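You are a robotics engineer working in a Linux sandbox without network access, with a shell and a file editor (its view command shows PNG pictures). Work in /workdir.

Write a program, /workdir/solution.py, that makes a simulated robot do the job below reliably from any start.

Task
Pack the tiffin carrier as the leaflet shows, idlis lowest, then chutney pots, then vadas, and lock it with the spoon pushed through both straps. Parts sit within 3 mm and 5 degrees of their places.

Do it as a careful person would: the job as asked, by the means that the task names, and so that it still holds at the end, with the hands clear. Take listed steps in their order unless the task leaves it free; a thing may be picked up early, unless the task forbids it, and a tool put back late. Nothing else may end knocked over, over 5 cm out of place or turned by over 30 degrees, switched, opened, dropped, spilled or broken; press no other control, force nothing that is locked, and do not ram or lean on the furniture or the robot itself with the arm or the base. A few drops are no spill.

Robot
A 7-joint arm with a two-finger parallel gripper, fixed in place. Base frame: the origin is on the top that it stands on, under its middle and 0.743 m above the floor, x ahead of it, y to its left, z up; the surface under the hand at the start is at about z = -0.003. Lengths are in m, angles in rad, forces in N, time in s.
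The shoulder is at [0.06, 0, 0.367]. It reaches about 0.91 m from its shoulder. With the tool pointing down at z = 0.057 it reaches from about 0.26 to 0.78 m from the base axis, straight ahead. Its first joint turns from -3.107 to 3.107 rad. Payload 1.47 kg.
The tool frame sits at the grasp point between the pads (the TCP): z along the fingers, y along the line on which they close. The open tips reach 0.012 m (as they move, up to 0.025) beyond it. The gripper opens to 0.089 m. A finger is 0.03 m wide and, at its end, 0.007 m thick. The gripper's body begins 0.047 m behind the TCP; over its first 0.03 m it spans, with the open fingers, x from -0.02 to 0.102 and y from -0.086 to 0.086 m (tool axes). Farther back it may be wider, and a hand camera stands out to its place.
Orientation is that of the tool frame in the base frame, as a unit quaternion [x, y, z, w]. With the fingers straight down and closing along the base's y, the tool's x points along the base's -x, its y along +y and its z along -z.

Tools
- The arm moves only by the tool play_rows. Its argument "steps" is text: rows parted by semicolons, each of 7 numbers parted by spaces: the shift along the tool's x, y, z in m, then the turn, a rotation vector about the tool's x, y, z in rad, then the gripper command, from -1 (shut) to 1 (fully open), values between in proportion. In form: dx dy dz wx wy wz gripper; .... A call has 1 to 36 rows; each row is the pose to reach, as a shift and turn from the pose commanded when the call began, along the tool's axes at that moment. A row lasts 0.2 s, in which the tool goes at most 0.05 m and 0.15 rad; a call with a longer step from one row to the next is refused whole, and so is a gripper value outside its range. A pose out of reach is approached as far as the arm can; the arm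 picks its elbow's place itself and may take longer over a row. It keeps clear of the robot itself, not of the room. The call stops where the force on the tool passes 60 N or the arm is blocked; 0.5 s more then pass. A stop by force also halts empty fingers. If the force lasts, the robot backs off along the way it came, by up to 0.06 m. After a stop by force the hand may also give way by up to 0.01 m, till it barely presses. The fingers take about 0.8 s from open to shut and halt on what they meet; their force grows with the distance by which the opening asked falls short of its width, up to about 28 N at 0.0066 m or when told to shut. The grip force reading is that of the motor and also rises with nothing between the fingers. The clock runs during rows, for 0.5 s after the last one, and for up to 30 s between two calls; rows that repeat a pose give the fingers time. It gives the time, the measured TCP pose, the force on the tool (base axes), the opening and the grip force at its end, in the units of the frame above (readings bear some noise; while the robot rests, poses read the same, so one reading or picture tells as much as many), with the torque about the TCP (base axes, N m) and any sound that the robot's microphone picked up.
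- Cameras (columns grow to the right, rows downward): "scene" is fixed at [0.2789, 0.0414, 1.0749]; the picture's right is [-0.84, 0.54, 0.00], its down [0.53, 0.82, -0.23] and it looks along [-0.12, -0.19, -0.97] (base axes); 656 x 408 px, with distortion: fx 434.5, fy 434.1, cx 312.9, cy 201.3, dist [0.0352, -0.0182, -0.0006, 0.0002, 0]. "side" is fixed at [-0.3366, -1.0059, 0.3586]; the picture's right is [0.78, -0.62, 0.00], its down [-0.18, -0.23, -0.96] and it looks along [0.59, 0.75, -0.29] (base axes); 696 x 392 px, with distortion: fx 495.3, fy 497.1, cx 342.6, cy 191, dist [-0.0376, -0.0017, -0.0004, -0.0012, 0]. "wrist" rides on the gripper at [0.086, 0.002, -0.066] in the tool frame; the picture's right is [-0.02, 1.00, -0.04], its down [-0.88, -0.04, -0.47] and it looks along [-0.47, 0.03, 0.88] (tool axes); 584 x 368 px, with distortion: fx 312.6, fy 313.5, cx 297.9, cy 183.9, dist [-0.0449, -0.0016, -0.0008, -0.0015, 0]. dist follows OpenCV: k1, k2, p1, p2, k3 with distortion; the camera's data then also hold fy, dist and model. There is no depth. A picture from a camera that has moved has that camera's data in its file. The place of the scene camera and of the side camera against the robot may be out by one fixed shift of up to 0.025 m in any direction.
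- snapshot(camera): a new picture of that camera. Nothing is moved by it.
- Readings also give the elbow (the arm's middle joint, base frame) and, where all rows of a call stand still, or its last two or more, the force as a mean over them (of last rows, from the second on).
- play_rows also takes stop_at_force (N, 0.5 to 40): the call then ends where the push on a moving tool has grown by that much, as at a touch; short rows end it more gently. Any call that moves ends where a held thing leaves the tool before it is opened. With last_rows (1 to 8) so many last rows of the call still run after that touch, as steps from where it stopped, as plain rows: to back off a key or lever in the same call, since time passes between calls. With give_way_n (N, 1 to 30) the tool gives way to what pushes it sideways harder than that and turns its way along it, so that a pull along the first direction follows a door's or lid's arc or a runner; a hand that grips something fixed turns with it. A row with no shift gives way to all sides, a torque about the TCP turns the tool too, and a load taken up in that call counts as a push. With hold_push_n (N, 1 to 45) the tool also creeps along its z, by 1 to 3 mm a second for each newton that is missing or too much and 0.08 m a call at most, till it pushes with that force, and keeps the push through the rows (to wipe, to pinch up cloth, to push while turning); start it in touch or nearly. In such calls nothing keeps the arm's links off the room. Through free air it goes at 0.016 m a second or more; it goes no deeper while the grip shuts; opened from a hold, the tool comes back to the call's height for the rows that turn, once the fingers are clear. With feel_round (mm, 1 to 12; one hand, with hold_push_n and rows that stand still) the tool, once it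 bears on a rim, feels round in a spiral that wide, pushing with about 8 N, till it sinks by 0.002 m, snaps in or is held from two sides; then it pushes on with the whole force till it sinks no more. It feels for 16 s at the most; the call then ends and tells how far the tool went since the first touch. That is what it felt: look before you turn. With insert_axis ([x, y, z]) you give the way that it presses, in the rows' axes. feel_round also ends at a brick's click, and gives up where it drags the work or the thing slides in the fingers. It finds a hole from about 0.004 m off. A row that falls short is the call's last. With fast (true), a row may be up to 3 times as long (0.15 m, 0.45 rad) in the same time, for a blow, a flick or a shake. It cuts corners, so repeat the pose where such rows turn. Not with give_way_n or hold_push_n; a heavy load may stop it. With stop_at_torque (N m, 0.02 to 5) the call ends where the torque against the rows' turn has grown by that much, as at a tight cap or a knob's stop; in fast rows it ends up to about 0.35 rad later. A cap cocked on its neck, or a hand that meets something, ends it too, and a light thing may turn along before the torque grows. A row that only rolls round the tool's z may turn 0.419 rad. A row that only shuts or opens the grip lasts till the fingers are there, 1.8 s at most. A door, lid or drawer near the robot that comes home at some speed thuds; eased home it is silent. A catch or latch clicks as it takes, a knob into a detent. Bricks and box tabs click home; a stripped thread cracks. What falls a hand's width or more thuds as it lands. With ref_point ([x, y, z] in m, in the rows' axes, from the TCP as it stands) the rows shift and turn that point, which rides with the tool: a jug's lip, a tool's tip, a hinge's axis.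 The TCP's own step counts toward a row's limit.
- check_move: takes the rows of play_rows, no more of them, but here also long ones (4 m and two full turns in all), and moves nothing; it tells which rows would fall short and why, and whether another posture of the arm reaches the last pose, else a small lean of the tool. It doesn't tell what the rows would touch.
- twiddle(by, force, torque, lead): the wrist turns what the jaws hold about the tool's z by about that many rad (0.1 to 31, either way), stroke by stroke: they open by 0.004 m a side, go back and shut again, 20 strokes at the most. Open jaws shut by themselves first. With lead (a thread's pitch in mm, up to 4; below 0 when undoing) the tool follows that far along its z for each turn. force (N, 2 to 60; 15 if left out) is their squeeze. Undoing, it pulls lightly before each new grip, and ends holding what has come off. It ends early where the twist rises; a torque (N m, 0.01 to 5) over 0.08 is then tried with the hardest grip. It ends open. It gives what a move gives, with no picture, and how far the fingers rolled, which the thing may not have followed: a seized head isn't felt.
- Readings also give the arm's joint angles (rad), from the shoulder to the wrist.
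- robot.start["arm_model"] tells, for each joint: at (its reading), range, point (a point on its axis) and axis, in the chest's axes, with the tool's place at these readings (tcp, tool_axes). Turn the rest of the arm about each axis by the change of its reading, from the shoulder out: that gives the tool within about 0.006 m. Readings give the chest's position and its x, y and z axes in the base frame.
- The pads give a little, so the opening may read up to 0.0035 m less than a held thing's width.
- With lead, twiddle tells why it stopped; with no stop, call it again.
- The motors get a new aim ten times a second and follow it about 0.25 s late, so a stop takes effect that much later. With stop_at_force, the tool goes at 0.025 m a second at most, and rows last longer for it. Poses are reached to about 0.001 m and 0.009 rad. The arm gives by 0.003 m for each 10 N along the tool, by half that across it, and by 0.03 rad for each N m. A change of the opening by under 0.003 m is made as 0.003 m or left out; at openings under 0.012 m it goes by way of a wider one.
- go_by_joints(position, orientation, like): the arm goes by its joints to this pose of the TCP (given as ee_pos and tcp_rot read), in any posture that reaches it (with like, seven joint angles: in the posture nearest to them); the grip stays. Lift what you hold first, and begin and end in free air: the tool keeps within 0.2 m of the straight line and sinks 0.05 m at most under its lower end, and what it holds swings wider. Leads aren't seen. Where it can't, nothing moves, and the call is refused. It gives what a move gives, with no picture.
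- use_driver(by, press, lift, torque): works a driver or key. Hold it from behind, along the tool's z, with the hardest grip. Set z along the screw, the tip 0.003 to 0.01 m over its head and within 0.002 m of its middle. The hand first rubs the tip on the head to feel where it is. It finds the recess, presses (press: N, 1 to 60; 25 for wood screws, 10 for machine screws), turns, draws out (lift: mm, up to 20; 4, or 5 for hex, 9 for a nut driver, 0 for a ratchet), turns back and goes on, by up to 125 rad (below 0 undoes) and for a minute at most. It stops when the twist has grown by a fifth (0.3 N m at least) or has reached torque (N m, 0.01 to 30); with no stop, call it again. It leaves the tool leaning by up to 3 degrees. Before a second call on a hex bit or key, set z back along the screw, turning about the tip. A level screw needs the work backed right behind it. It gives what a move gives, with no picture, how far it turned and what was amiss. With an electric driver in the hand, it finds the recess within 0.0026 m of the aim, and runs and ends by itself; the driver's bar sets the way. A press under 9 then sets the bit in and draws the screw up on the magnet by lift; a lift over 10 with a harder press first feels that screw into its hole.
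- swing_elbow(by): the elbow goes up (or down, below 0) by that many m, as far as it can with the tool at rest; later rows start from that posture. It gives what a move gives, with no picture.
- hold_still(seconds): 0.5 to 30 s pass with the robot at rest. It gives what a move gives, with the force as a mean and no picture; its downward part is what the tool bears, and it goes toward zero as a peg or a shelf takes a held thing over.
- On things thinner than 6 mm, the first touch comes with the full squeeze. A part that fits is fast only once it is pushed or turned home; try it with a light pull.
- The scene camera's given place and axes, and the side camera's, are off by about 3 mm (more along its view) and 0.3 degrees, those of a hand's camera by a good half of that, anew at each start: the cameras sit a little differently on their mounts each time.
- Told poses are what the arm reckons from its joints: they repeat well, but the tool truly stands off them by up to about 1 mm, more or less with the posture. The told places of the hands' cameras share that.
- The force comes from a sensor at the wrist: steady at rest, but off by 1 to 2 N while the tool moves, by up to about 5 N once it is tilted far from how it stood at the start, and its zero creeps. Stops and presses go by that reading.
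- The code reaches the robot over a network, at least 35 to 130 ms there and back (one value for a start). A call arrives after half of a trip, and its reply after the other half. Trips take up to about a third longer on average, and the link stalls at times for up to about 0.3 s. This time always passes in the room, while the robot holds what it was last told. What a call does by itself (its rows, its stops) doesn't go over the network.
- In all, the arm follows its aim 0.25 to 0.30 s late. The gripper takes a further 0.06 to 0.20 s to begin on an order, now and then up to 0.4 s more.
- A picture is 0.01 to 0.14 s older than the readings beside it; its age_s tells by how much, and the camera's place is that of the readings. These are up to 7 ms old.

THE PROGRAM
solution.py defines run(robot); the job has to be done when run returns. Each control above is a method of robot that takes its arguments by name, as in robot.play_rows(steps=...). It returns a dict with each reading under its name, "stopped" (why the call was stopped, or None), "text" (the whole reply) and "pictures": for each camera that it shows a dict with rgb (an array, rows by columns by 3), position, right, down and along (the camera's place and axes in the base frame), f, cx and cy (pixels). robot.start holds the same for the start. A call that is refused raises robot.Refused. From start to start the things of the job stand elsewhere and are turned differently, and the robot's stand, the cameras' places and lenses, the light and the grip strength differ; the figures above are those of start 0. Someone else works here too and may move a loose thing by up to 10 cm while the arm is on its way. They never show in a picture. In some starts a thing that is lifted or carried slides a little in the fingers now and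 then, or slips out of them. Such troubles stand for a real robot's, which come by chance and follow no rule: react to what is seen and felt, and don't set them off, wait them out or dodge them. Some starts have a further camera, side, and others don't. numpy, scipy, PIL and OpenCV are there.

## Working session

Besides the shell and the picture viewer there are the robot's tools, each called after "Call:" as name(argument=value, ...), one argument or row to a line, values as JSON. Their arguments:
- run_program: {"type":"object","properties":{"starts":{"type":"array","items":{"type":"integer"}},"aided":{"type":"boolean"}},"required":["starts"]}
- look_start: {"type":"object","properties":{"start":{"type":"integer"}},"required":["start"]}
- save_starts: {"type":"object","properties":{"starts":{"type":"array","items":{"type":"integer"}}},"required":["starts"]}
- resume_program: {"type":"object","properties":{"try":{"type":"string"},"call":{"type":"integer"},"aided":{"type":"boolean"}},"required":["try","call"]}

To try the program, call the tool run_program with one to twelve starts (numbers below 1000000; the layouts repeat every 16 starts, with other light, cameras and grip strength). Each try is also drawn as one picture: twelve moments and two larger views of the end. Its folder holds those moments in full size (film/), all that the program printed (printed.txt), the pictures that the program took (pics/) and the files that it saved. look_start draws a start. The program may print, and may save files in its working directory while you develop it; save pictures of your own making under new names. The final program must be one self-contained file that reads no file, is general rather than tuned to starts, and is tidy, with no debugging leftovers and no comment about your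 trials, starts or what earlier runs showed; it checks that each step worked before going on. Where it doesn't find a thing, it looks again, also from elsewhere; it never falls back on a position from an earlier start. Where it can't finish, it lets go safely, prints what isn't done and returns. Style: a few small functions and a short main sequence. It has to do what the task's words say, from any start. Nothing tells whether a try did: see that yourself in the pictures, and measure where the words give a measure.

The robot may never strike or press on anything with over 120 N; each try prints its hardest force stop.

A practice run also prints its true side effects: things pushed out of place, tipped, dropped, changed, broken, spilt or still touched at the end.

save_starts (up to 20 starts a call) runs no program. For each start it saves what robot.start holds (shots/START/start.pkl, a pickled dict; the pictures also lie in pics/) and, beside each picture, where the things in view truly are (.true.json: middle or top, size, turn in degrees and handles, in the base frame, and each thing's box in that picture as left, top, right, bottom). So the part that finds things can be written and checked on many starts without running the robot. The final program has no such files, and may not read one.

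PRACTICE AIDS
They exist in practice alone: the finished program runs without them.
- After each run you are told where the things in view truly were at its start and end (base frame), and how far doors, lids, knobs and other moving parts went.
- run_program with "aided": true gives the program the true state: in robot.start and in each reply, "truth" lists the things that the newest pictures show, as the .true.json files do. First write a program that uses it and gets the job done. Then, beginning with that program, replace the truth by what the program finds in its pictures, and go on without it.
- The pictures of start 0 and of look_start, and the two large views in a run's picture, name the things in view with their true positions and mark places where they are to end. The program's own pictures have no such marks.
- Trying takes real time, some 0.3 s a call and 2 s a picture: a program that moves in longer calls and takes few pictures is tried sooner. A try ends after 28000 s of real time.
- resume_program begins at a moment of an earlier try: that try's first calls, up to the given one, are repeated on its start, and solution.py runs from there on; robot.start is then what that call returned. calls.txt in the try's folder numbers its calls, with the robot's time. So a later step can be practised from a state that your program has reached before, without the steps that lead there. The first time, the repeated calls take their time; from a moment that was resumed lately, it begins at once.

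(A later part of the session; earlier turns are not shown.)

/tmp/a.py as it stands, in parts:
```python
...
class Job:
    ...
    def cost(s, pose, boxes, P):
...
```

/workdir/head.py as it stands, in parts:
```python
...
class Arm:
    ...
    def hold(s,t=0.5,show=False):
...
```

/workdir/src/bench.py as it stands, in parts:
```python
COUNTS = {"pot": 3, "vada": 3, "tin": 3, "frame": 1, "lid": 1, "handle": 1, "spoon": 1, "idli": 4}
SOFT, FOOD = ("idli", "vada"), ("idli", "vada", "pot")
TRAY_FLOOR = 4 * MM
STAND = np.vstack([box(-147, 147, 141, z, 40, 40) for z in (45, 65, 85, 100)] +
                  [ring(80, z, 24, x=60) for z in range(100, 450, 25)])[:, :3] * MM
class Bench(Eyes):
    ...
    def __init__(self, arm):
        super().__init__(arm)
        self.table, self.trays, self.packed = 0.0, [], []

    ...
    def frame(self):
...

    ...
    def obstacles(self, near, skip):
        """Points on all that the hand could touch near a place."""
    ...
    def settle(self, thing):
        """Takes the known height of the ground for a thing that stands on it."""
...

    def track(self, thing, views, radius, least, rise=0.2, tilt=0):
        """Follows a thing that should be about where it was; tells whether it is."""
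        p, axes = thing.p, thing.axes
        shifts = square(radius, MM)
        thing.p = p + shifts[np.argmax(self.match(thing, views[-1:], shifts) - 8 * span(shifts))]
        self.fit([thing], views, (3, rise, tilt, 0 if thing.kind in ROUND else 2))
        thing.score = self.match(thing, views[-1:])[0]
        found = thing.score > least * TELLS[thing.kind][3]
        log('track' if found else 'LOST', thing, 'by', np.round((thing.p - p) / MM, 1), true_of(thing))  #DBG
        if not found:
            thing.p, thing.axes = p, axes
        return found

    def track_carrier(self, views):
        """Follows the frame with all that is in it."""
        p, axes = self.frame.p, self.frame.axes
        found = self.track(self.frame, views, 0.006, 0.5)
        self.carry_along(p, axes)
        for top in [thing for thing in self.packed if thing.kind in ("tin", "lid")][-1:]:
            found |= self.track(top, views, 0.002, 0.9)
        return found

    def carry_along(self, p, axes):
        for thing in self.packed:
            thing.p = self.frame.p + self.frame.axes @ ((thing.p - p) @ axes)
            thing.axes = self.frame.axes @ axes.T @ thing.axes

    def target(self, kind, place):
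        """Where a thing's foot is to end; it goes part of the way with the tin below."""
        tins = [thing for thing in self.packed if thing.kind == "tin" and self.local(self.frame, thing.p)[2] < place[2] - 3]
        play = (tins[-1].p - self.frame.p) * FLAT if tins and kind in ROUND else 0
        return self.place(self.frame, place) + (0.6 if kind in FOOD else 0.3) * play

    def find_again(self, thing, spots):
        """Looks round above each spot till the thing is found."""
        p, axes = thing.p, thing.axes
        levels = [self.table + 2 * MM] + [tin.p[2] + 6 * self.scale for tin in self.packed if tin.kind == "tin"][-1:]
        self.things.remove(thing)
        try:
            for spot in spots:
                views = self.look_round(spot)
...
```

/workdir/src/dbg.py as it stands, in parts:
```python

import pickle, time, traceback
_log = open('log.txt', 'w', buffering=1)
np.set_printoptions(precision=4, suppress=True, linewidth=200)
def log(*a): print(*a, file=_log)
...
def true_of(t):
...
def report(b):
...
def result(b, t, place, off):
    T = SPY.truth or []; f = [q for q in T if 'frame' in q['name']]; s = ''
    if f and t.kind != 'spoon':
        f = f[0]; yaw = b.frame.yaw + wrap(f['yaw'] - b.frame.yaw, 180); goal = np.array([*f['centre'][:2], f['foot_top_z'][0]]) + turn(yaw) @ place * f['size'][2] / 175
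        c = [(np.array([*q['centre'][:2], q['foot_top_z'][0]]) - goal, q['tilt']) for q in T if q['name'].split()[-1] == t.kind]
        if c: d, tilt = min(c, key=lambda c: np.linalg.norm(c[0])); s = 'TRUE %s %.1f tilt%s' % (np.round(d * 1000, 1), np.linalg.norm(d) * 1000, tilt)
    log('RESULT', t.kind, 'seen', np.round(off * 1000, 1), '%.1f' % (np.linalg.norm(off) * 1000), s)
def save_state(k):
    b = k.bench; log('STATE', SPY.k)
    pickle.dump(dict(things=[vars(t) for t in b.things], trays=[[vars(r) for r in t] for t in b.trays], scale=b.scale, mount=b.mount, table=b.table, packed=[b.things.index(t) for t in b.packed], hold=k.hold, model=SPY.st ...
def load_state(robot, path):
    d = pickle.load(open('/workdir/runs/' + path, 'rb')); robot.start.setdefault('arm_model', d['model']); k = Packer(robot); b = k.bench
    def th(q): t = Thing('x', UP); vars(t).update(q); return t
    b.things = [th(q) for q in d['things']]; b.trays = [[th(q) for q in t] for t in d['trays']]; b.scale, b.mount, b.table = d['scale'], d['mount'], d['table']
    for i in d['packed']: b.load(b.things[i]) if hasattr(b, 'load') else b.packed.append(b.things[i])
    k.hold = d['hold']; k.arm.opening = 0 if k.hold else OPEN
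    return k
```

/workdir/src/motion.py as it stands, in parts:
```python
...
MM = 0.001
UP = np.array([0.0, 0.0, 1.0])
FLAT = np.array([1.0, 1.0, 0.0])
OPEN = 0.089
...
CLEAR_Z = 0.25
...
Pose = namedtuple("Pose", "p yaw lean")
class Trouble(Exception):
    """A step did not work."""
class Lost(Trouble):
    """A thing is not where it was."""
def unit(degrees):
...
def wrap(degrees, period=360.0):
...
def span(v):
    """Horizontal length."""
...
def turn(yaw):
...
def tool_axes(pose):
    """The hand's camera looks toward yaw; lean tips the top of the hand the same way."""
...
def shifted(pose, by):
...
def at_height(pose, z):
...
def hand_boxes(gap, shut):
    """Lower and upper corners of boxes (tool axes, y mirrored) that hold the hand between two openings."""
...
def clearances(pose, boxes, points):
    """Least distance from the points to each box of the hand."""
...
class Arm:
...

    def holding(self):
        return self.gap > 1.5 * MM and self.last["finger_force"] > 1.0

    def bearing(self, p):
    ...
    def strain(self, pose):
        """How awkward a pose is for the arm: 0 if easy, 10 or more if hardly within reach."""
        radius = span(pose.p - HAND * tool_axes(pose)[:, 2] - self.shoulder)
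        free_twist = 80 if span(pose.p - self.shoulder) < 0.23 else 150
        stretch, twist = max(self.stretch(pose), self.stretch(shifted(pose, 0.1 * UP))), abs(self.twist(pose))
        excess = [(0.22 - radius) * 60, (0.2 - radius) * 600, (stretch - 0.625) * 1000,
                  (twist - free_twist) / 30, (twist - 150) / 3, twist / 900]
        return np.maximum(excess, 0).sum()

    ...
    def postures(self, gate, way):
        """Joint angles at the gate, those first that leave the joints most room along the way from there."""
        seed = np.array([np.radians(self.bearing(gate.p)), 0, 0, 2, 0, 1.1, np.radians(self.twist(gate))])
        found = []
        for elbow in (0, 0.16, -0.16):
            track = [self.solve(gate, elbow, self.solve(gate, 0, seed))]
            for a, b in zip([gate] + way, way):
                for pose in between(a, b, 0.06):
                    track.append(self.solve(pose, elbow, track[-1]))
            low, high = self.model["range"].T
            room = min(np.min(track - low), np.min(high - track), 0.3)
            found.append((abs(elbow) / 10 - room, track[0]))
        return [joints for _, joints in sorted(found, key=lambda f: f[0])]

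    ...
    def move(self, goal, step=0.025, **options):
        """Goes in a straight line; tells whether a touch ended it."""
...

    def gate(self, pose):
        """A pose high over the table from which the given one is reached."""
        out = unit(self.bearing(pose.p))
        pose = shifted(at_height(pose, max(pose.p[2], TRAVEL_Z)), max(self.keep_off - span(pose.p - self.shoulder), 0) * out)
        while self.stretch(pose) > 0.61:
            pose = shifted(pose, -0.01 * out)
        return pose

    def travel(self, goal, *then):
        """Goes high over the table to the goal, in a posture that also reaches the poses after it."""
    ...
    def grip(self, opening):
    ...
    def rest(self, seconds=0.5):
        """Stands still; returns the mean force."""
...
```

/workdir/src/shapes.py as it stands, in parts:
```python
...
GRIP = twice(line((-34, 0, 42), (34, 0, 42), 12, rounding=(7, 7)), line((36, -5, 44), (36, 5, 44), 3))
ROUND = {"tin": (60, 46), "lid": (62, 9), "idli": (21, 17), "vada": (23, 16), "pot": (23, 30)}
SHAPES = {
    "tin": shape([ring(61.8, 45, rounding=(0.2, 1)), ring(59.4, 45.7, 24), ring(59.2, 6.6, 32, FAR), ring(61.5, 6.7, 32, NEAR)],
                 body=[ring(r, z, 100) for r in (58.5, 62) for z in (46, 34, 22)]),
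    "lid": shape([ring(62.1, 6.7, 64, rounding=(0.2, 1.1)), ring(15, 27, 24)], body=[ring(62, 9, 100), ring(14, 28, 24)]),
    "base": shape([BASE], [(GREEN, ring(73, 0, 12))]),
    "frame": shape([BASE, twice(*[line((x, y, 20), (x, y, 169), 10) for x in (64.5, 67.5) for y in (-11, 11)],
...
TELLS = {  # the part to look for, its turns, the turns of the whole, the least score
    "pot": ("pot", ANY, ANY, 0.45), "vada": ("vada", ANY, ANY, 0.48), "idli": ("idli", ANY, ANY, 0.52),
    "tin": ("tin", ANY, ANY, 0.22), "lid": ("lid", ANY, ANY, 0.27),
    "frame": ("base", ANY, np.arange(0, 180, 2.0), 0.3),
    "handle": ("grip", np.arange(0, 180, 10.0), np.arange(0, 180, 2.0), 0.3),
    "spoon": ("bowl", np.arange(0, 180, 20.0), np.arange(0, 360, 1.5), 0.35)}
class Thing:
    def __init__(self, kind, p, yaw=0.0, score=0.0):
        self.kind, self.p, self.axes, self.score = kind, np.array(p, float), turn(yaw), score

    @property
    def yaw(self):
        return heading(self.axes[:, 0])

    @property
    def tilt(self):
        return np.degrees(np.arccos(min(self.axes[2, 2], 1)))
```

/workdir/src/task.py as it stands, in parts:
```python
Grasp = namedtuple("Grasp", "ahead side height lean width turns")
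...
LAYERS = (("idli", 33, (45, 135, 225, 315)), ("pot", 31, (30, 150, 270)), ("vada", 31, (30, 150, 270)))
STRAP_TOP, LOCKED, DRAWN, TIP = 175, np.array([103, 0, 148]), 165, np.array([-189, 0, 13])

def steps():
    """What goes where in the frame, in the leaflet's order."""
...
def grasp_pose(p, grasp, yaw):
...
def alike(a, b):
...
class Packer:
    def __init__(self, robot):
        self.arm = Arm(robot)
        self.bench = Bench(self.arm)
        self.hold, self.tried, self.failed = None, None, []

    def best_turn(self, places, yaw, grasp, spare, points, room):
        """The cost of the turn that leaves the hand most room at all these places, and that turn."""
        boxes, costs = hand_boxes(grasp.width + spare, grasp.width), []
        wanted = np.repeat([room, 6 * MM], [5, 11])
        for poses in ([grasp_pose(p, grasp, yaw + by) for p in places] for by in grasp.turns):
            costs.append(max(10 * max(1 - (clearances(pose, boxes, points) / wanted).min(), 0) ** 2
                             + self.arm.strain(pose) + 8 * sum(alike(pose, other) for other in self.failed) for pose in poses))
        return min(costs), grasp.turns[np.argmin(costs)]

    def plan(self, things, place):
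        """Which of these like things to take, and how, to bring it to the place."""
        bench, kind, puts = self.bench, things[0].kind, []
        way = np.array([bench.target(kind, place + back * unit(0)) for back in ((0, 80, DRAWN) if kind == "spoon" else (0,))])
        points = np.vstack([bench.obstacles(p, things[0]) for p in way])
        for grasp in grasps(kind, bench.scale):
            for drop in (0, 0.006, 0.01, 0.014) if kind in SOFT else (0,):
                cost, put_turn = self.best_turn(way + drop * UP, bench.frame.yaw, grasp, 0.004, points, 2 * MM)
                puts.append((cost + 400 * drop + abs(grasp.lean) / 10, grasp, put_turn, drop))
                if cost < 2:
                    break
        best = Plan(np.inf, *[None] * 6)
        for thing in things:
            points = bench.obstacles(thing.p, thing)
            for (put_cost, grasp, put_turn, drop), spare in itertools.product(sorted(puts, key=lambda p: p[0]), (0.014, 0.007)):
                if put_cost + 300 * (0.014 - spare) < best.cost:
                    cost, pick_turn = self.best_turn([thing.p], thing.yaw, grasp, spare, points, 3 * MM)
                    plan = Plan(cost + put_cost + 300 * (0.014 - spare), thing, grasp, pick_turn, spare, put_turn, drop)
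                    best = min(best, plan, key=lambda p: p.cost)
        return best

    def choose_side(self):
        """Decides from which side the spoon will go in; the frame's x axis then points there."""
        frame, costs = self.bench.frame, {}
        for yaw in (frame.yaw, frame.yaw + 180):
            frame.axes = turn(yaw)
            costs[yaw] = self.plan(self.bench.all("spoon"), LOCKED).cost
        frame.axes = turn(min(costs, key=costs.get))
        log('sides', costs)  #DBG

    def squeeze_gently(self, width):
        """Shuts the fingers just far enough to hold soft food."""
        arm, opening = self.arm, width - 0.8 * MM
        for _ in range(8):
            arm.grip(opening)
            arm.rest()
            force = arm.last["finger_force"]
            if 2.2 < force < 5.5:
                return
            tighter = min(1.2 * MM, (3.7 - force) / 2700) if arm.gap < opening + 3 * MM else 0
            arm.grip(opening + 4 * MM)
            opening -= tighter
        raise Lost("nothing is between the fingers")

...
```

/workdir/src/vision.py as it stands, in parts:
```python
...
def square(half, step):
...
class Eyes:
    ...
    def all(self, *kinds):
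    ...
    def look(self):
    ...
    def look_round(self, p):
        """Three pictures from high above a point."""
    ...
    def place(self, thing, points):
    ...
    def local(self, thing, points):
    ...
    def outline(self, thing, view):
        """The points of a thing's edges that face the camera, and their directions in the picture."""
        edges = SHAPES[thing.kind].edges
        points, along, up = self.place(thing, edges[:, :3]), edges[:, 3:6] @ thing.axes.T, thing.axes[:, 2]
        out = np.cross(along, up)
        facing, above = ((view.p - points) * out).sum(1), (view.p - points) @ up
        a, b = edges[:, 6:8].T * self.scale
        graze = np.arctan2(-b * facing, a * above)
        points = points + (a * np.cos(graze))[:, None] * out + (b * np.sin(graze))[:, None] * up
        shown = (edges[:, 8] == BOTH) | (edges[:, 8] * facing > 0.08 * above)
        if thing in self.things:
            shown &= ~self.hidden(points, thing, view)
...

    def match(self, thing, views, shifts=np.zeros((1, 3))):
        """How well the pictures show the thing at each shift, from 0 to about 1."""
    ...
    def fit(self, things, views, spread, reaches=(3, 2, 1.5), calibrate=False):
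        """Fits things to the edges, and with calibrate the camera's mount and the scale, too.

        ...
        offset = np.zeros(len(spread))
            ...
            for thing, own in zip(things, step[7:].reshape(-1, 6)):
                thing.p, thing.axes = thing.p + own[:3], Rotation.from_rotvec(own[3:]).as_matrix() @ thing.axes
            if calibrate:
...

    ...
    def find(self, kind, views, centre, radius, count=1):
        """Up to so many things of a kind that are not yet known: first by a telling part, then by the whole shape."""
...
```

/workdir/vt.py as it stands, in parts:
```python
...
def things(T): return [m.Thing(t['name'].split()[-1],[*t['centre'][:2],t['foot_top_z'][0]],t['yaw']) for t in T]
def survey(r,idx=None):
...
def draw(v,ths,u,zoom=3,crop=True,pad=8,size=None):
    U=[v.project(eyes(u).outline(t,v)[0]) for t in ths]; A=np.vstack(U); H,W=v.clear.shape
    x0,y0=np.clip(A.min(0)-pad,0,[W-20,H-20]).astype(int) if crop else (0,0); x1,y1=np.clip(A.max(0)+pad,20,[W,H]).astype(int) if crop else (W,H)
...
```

```bash
cd /workdir && cp -r src src_019 && python3 - <<'E'
import re
def sub(f,a,b,n=1):
    s=open('src/'+f).read(); assert s.count(a)>=1,(f,a); open('src/'+f,'w').write(s.replace(a,b) if n==0 else s.replace(a,b,n))
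# motion
sub('motion.py','''    def holding(self):
        return self.gap > 1.5 * MM and self.last["finger_force"] > 1.0
''','''    def squeeze(self):
        """The mean of a few readings of the grip force."""
        forces = []
        for _ in range(4):
            self.rest()
            forces.append(self.last["finger_force"])
        return np.mean(forces)

    def holding(self):
        return self.gap > 1.5 * MM and (self.last["finger_force"] > 0.7 or self.squeeze() > 0.25)
''')
sub('motion.py','excess = [(0.22 - radius) * 60, (0.2 - radius) * 600, (stretch - 0.625) * 1000,','excess = [(0.27 - radius) * 12, (0.22 - radius) * 50, (0.2 - radius) * 600, (stretch - 0.625) * 1000,')
sub('motion.py','found.append((abs(elbow) / 10 - room, track[0]))','found.append((abs(elbow) / 10 + 0.3 * (track[0][2] > 0.1) - room, track[0]))')
sub('motion.py','''    def gate(self, pose):''','''    def ease(self, goal, force, step=0.002):
        """Goes slowly, and on after a passing touch; returns how far from the goal it was held up."""
        left = [np.inf]
        while self.move(goal, step, stop_at_force=force):
            left.append(np.linalg.norm(goal.p - self.p))
            if left[-1] < MM or left[-2] - left[-1] < 0.004:
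                return left[-1]
        return 0.0

    def touch(self, force, depth):
        """Sinks by millimetres till the hand bears on something; tells whether it does."""
        free = self.rest()[2]
        for _ in range(round(depth / MM)):
            self.move(shifted(self.pose, -MM * UP))
            log('   feel %.1f %.2f' % (self.p[2] / MM, self.last["force"][2] - free))  #DBG
            if self.rest()[2] - free > force:
                return True
        return False

    def gate(self, pose):''')
# shapes
sub('shapes.py','''        self.kind, self.p, self.axes, self.score = kind, np.array(p, float), turn(yaw), score
''','''        self.kind, self.p, self.axes, self.score = kind, np.array(p, float), turn(yaw), score
        self.parts = []

    def put(self, p, axes):
        """Sets its place, and takes its parts along."""
        for part in self.parts:
            part.put(p + axes @ ((part.p - self.p) @ self.axes), axes @ self.axes.T @ part.axes)
        self.p, self.axes = p, axes
''')
# vision
sub('vision.py','''        edges = SHAPES[thing.kind].edges
        points, along, up''','''        if thing.parts:
            return map(np.vstack, zip(*[self.outline(part, view) for part in thing.parts if part.kind not in FOOD]))
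        edges = SHAPES[thing.kind].edges
        points, along, up''')
sub('vision.py','thing.p, thing.axes = thing.p + own[:3], Rotation.from_rotvec(own[3:]).as_matrix() @ thing.axes','thing.put(thing.p + own[:3], Rotation.from_rotvec(own[3:]).as_matrix() @ thing.axes)')
sub('bench.py','SOFT, FOOD = ("idli", "vada"), ("idli", "vada", "pot")\n','')
sub('shapes.py','ROUND = {','SOFT, FOOD = ("idli", "vada"), ("idli", "vada", "pot")\nROUND = {')
s=open('src/bench.py').read()
s=s.replace('''self.table, self.trays, self.packed = 0.0, [], []''','''self.table, self.trays, self.carrier = 0.0, [], Thing("frame", UP)
        self.packed = self.carrier.parts''')
s=s[:s.index('    def track(self')]+'''    def track(self, thing, views, radius, least, rise=0.2, tilt=0):
        """Follows a thing that should be about where it was; tells whether it is."""
        p, axes = thing.p, thing.axes
        shifts = square(radius, MM)
        was = self.match(thing, views[-1:])[0]  #DBG
        thing.put(p + shifts[np.argmax(self.match(thing, views[-1:], shifts) - 8 * span(shifts))], axes)
        self.fit([thing], views, (3, rise, tilt, 0 if thing.kind in ROUND else 2))
        thing.score = self.match(thing, views[-1:])[0]
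        found = thing.score > least * TELLS[thing.kind][3]
        log('track' if found else 'LOST', thing, 'by', np.round((thing.p - p) / MM, 1), true_of(thing), 'was%.2f' % was, '+%d' % len(thing.parts))  #DBG
        if not found:
            thing.put(p, axes)
        return found

    def track_carrier(self, views, radius=0.008):
        """Follows the frame with all that is in it."""
        self.carrier.p, self.carrier.axes = self.frame.p, self.frame.axes
        return self.track(self.carrier, views, radius, 0.5)

    def find_carrier(self):
        """Looks round for the frame with all that is in it."""
        views, carrier, shifts = self.look_round(self.frame.p), self.carrier, square(0.12, 0.003)
        p, scores = carrier.p + shifts[self.match(carrier, views, shifts).argmax()], {}
        for yaw in carrier.yaw + np.arange(-90, 90, 2):
            carrier.put(p, turn(yaw))
            scores[yaw] = self.match(carrier, views)[0]
        carrier.put(p, turn(max(scores, key=scores.get)))
        log('find_carrier', carrier, max(scores.values()), true_of(carrier))  #DBG

    def target(self, kind, place):
        """Where a thing's foot is to end; it goes part of the way with the tin below."""
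        tins = [thing for thing in self.packed if thing.kind == "tin" and self.local(self.frame, thing.p)[2] < place[2] - 3]
        play = (tins[-1].p - self.frame.p) * FLAT if tins and kind in ROUND else 0
        return self.place(self.frame, place) + play / 2

    def find_again(self, thing, spots):
        """Looks round above each spot till the thing is found."""
        levels = [self.table + 2 * MM] + [tin.p[2] + 6 * self.scale for tin in self.packed if tin.kind == "tin"][-1:]
        self.things.remove(thing)
        for spot in spots:
            views = self.look_round(spot)
            found = [t for z in levels for t in self.find(thing.kind, views, spot * FLAT + z * UP, 0.22)]
            log('find_again', found)  #DBG
            if found:
                best = max(found, key=lambda t: t.score)
                thing.put(best.p, best.axes)
                self.settle(thing)
                self.things.append(thing)
                return
        raise Lost(f"the {thing.kind} is not to be found")
'''
open('src/bench.py','w').write(s)

s=open('src/task.py').read()
s=s.replace('STRAP_TOP, LOCKED, DRAWN, TIP = 175, np.array([103, 0, 148]), 165, np.array([-189, 0, 13])','''STRAP_TOP, LOCKED, DRAWN, TIP = 175, np.array([103, 0, 148]), 160, np.array([-189, 0, 13])
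SHOULDERS = {"idli": (34, 17), "vada": (38, 18.5), "pot": (24, 30)}
JIGGLE = np.vstack([np.zeros(3), 1.5 * unit([0, 180, 90, 270]), 2.8 * unit([0, 180, 90, 270, 45, 225, 135, 315])]) * MM''')
s=s.replace('''        self.hold, self.tried, self.failed = None, None, []''','''        self.held, self.hold, self.origin = None, None, None
        self.tried, self.failed, self.places = None, [], {}''')
a=s.index('    def best_turn'); b=s.index('    def plan(')
s=s[:a]+'''    def cost(self, pose, boxes, points, room):
        """Grows as the fingers or the hand lack room, with the arm's strain, and near poses that failed."""
        gaps = clearances(pose, boxes, points)
        lack = np.maximum([1 - gaps[:5].min() / room, 1 - gaps[5:].min() / 0.006], 0)
        return 10 * lack @ lack + self.arm.strain(pose) + 8 * sum(alike(pose, other) for other in self.failed)

    def best_turn(self, places, yaw, grasp, spare, points, room):
        """The cost of the turn that suits the hand best at all these places, and that turn."""
        boxes = hand_boxes(grasp.width + spare, grasp.width)
        return min((max(self.cost(grasp_pose(p, grasp, yaw + by), boxes, points, room) for p in places), by)
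                   for by in grasp.turns)

    def best_pose(self, thing, ways):
        """The pose, among these ways to meet a thing, that suits the hand best."""
        points = self.bench.obstacles(thing.p, thing)
        scored = [(*self.best_turn([thing.p], thing.yaw, grasp, 0, points, 3 * MM), grasp) for grasp in ways]
        _, by, grasp = min(scored, key=lambda s: s[0])
        log('   pose c%.1f' % _, by, np.array(grasp[:5]))  #DBG
        self.tried = grasp_pose(thing.p, grasp, thing.yaw + by)
        return self.tried

'''+s[b:]
s=s.replace('''        frame.axes = turn(min(costs, key=costs.get))
''','''        frame.axes = turn(min(costs, key=costs.get))
        self.bench.packed.append(frame)
''')
s=s.replace("for drop in (0, 0.006, 0.01, 0.014) if","for drop in (0, 0.006, 0.01, 0.013, 0.016) if")
s=s[:s.index('    def squeeze_gently')]+'''    def squeeze_gently(self, width, force):
        """Shuts the fingers just far enough to hold soft food; small changes go by way of a wider opening."""
        arm, opening = self.arm, width - 0.6 * MM
        for _ in range(10):
            arm.grip(opening)
            felt = arm.squeeze()
            log('   squeeze %.1f %.2f' % ((opening - width) / MM, felt))  #DBG
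            if felt > force:
                return
            arm.grip(opening + 5 * MM)
            opening -= (0.4 if felt > 0.25 else 0.7) * MM
        raise Lost("nothing is between the fingers")

    def approach(self, thing, plan):
        """Brings the open fingers round the thing, and looks at it on the way."""
        arm, bench, views = self.arm, self.bench, []
        self.tried = pose = grasp_pose(thing.p, plan.grasp, thing.yaw + plan.pick_turn)
        arm.grip(plan.grasp.width + plan.spare)
        arm.travel(shifted(pose, 0.1 * UP), pose)
        for height, step, least in ((0.03, 0.005, 0.95), (0, 0.003, 0.75)):
            views.append(bench.look())
            if not bench.track(thing, views, 0.012, least):
                raise Lost(f"the {thing.kind} is not where it was")
            pose = grasp_pose(thing.p, plan.grasp, thing.yaw + plan.pick_turn)
            arm.move(at_height(pose, arm.p[2]))
            if arm.move(shifted(pose, height * UP), step, stop_at_force=3) and arm.p[2] > pose.p[2] + 2 * MM:
                raise Trouble(f"something is in the way of the {thing.kind}")

    def pick(self, thing, plan):
        arm, bench = self.arm, self.bench
        self.approach(thing, plan)
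        if thing.kind in SOFT:
            self.squeeze_gently(plan.grasp.width, 0.7 if thing.kind == "idli" else 1.8)
        else:
            arm.grip(0.0)
        if not arm.holding() or abs(arm.gap - plan.grasp.width) > 0.006:
            raise Lost(f"the {thing.kind} is not between the fingers")
        across = arm.axes[:, 1]
        thing.p = thing.p + ((arm.p - thing.p) @ across - plan.grasp.side) * across
        if thing.kind in ("tin", "spoon"):
            bench.track(thing, [bench.look()], 0.005, 0.4)
        self.note_hold(thing)
        self.origin = arm.pose
        if thing.kind == "spoon":
            self.draw_out(thing)
        arm.move(shifted(arm.pose, 0.05 * UP), 0.01)

    def draw_out(self, spoon):
        """Lifts the spoon off its rests and draws its tip from under the robot's stand."""
        self.arm.keep_off = 0.38
        self.arm.move(shifted(self.arm.pose, 0.016 * UP), 0.004)
        tip, along, by = self.bench.place(spoon, TIP), spoon.axes[:, 0], 0.0
        while by < 0.1 and np.all(abs(tip + by * along)[:2] < STAND[:, :2].max(0) + 0.015):
            by += 0.005
        self.arm.move(shifted(self.arm.pose, by * along), 0.01)
        self.origin = shifted(self.origin, by * along)

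    def note_hold(self, thing):
        self.held, self.hold = thing, ((thing.p - self.arm.p) @ self.arm.axes, self.arm.axes.T @ thing.axes)

    def carried(self):
        """The held thing, where the hand now has it."""
        self.held.put(self.arm.p + self.arm.axes @ self.hold[0], self.arm.axes @ self.hold[1])
        return self.held

    def check_hold(self, view):
        """Makes sure that the thing is still held, and measures it anew if it has plainly slid."""
        bench, thing = self.bench, self.carried()
        if not self.arm.holding():
            raise Lost(f"the {thing.kind} slipped out of the fingers")
        before = bench.match(thing, [view])[0]
        if bench.track(thing, [view], 0.01, 0.5, 3, 0 if thing.kind in FOOD else 3) and before < 0.6 * thing.score:
            log('SLID')  #DBG
            self.note_hold(thing)
        self.carried()

    def aim(self, place):
        """The pose of the hand that brings the held thing level to its place."""
        thing, pose = self.carried(), self.arm.pose
        spin = 0 if thing.kind in ROUND else wrap(self.bench.frame.yaw - thing.yaw, 180)
        pose = Pose(self.bench.target(thing.kind, place), pose.yaw + spin,
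                    pose.lean - np.degrees(thing.axes[:, 2] @ unit(pose.yaw)))
        return shifted(pose, -tool_axes(pose) @ self.hold[0])

    def overlook(self, height, lean):
        """Looks down on the carrier from beside the fingers, and follows it."""
        arm, bench = self.arm, self.bench
        for _ in range(3):
            arm.travel(self.best_pose(bench.frame, [Grasp(0.06, 0, height, lean, OPEN, np.arange(0, 360, 15.0))]))
            view = bench.look()
            if self.held:
                self.carried()
            if bench.track_carrier([view], 0.012):
                return view
            bench.find_carrier()
        raise Trouble("the carrier is not to be seen")

    def bring(self, place, plan, height):
        """Carries the held thing to a height over its place, and looks at both."""
        arm, bench, kind = self.arm, self.bench, self.held.kind
        for seen in (False, True):
            self.tried = grasp_pose(bench.target(kind, place), plan.grasp, bench.frame.yaw + plan.put_turn)
            back = DRAWN * bench.scale * bench.frame.axes[:, 0] * (kind == "spoon")
            arm.travel(*[shifted(self.tried, by) for by in (height * UP, height * UP + back, back, 0)])
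            view = bench.look()
            self.check_hold(view)
            if seen or bench.track_carrier([view]):
                return
            self.overlook(0.36, 0)

    def seat(self, goal):
        """Lowers the held part; where it catches, tries a little to each side."""
        arm = self.arm
        for k, offset in enumerate(JIGGLE @ self.bench.frame.axes.T):
            aim = shifted(goal, offset)
            arm.move(at_height(aim, arm.p[2]))
            if arm.p[2] < goal.p[2] + 0.04 or not arm.move(shifted(aim, 0.012 * UP), 0.004, stop_at_force=3):
                arm.move(shifted(aim, -0.005 * UP), 0.0012, stop_at_force=3)
            log('seat', (arm.p[2] - goal.p[2]) / MM)  #DBG
            if arm.p[2] < goal.p[2] + (2.2 + k / 8) * MM:
                return
            arm.move(shifted(arm.pose, 0.005 * UP))
        raise Trouble(f"the {self.held.kind} does not seat")

    def put(self, place, plan):
        arm = self.arm
        over = (STRAP_TOP - place[2]) * self.bench.scale
        self.bring(place, plan, over + 0.03)
        goal = self.aim(place)
        arm.move(shifted(goal, (over + 0.012) * UP), 0.005)
        if self.held.kind in FOOD:
            goal = shifted(goal, (plan.drop + 0.5 * MM) * UP)
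            if arm.ease(shifted(goal, 0.02 * UP), 2.5, 0.005) > 0.003:
                raise Trouble(f"the {self.held.kind} does not go in")
            arm.move(goal, 0.0015, stop_at_force=1.5)
            self.bench.look(); log('LOW %.1f' % ((arm.p - goal.p)[2] / MM), true_of(self.carried()))  #DBG
        else:
            self.seat(goal)
        self.let_go()

    def level_spoon(self, place):
        """Feels the near strap's top with the spoon's tip, to learn how far the tip droops."""
        arm, bench = self.arm, self.bench
        for height, step in ((75, 0.02), (26, 0.005)):
            arm.move(self.aim(place + [146, 0, height]), step, stop_at_force=2)
        if not arm.touch(0.45, 0.022):
            raise Trouble("the spoon's tip misses the strap")
        spoon = self.carried()
        droop = bench.local(bench.frame, bench.place(spoon, TIP))[2] - STRAP_TOP - 1.5
        log('DROOP %.1f' % droop)  #DBG
        spoon.axes = spoon.axes @ Rotation.from_rotvec([0, droop / TIP[0], 0]).as_matrix()
        self.note_hold(spoon)
        for back in (146, DRAWN):
            arm.move(self.aim(place + [back, 0, 24]), 0.005)

    def thread(self, place, plan):
        """Pushes the spoon through both straps; where it catches, draws back and tries higher, lower and aside."""
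        arm, bench = self.arm, self.bench
        self.bring(place, plan, 0.075)
        self.level_spoon(place)
        for y, z in ((0, 0), (0, 2), (0, -2), (3, 0), (-3, 0), (0, 4), (0, -4)):
            arm.move(self.aim(place + [DRAWN, y, z]), 0.005, stop_at_force=3)
            left = arm.ease(self.aim(place + [8, y, z]), 1.4)
            log('PUSH', y, z, '%.1f' % (left / MM))  #DBG
            bench.track_carrier([bench.look()], 0.02)
            if left < 0.003 and arm.ease(self.aim(place), 1.4) < 0.002:
                return self.let_go()
            arm.move(self.aim(place + [DRAWN, y, z]), 0.005)
        raise Trouble("the spoon does not go through the straps")

    def let_go(self):
        arm, narrow = self.arm, not self.held or self.carried().kind in FOOD
        self.held, arm.keep_off = None, 0.28
        arm.grip(min(arm.gap + (0.0045 if narrow else 0.012), OPEN))
        arm.rest()
        if narrow and self.last_thing: self.bench.look(); log('FELL', true_of(self.last_thing))  #DBG
        self.rise()

    def rise(self):
        arm = self.arm
        arm.move(shifted(arm.pose, 0.03 * UP), 0.01)
        arm.move(at_height(arm.pose, max(CLEAR_Z, arm.p[2] + 0.03)))
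        arm.grip(OPEN)

    def inspect(self, things):
        """Looks into the carrier; returns how far each of the things is from its place."""
        bench, view = self.bench, self.overlook(0.245, 18)
        for part in [bench.frame] + [part for part in bench.packed if part.kind == "tin"][-1:]:
            bench.track(part, [view], 0.001, 0.7)
        for thing in things:
            thing.put(thing.p * FLAT + bench.target(thing.kind, self.places[thing]) * UP, turn(thing.yaw))
            if not bench.track(thing, [view], 0.012, 0.7) and thing not in bench.packed:
                raise Lost(f"the {thing.kind} is not where it was put")
            result(bench, thing, self.places[thing], thing.p - bench.target(thing.kind, self.places[thing]))  #DBG
        return [thing.p - bench.target(thing.kind, self.places[thing]) for thing in things]

    def nudge(self, food, by):
        """Slides food along the tin's floor, with the fingertips set lightly on its top."""
        arm, (width, height) = self.arm, np.multiply(SHOULDERS[food.kind], self.bench.scale)
        log('NUDGE', food.kind, np.round(by / MM, 1))  #DBG
        pose = self.best_pose(food, [Grasp(ahead * MM, 0, height, 0, width, np.arange(0, 360, 5.0)) for ahead in (0, -4, 4)])
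        arm.grip(width)
        arm.travel(at_height(pose, CLEAR_Z), pose)
        if not arm.move(shifted(pose, 0.005 * UP), 0.005, stop_at_force=2) and arm.touch(1.0, 0.012):
            arm.move(shifted(arm.pose, by * FLAT * (1 + MM / span(by))), 0.001)
        self.rise()

    def correct(self, thing):
        """Checks the thing's place, and slides it and the food beside it to where they belong."""
        layer = [other for other in self.bench.packed if other.kind == thing.kind and other.kind in FOOD] + [thing]
        for _ in range(8):
            off, worst = max(zip(self.inspect(layer), layer), key=lambda pair: span(pair[0]))
            if span(off) < 1.8 * MM or thing.kind not in FOOD:
                break
            self.nudge(worst, -off)
        if span(off) > 3 * MM:
            print(f"Not done: the {worst.kind} sits {span(off) / MM:.0f} mm from its place")

    def set_down(self):
        """Brings back what is still held, and clears the hand."""
        arm = self.arm
        if self.held and arm.holding():
            arm.travel(shifted(self.origin, 0.05 * UP), self.origin)
            arm.move(self.origin, 0.002, stop_at_force=2)
        self.let_go()

    def pack(self, kind, place):
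        bench = self.bench
        choice = [thing for thing in bench.all(kind) if thing not in bench.packed]
        for _ in range(6):
            plan = self.plan(choice, place)
            thing, self.places[plan.thing] = plan.thing, place
            self.last_thing = thing; save_state(self)  #DBG
            log('PLAN', thing, 'c%.1f' % plan.cost, np.array(plan.grasp[:5]), np.array(plan[3:]))  #DBG
            try:
                self.pick(thing, plan)
                (self.thread if kind == "spoon" else self.put)(place, plan)
                self.correct(thing)
                return bench.packed.append(thing)
            except Trouble as trouble:
                print(f"Starting over with the {kind}: {trouble}")
                log('TROUBLE', trouble)  #DBG
                self.failed += [] if isinstance(trouble, Lost) else [self.tried]
                here = self.arm.p
                self.set_down()
                bench.find_again(thing, [thing.p, here, bench.frame.p])
            if span(thing.p - bench.frame.p) < 0.07:
                choice = [thing]
        raise Trouble(f"the {kind} does not get into place")


def run(robot):
    packer, todo = Packer(robot), list(steps())
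    todo = todo[:LIMIT]  #DBG
    try:
        packer.bench.survey()
        report(packer.bench)  #DBG
        packer.choose_side()
        while todo:
            packer.pack(*todo[0])
            todo.pop(0)
        packer.rise()
    except (Trouble, robot.Refused) as trouble:
        log('GAVEUP', traceback.format_exc())  #DBG
        print(f"Stopped, as {trouble}. Not packed: " + ", ".join(kind for kind, _ in todo))
        with contextlib.suppress(Trouble, robot.Refused):
            packer.set_down()
'''
open('src/task.py','w').write(s)

s=open('src/dbg.py').read()
s=s.replace("import pickle, time, traceback","import pickle, time, traceback\nLIMIT = 99")
s=s.replace("log('RESULT', t.kind,","log('AGAIN' if t in b.packed else 'RESULT', t.kind,")
s=s.replace("hold=k.hold,","hold=k.hold, held=k.held and b.things.index(k.held), places={b.things.index(t): p for t, p in k.places.items()},")
s=s.replace("    k.hold = d['hold']; k.arm.opening = 0 if k.hold else OPEN","    k.hold = d['hold']; k.held = d['held'] and b.things[d['held']]; k.arm.opening = 0 if k.held else OPEN; k.places = {b.things[i]: p for i, p in d['places'].items()}; k.last_thing = None")
open('src/dbg.py','w').write(s)
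E
sed -i 's/eyes(u).outline(t,v)\[0\]/list(eyes(u).outline(t,v))[0]/' vt.py
./mk task.py dbg.py && echo ok
```

```text
ok
```

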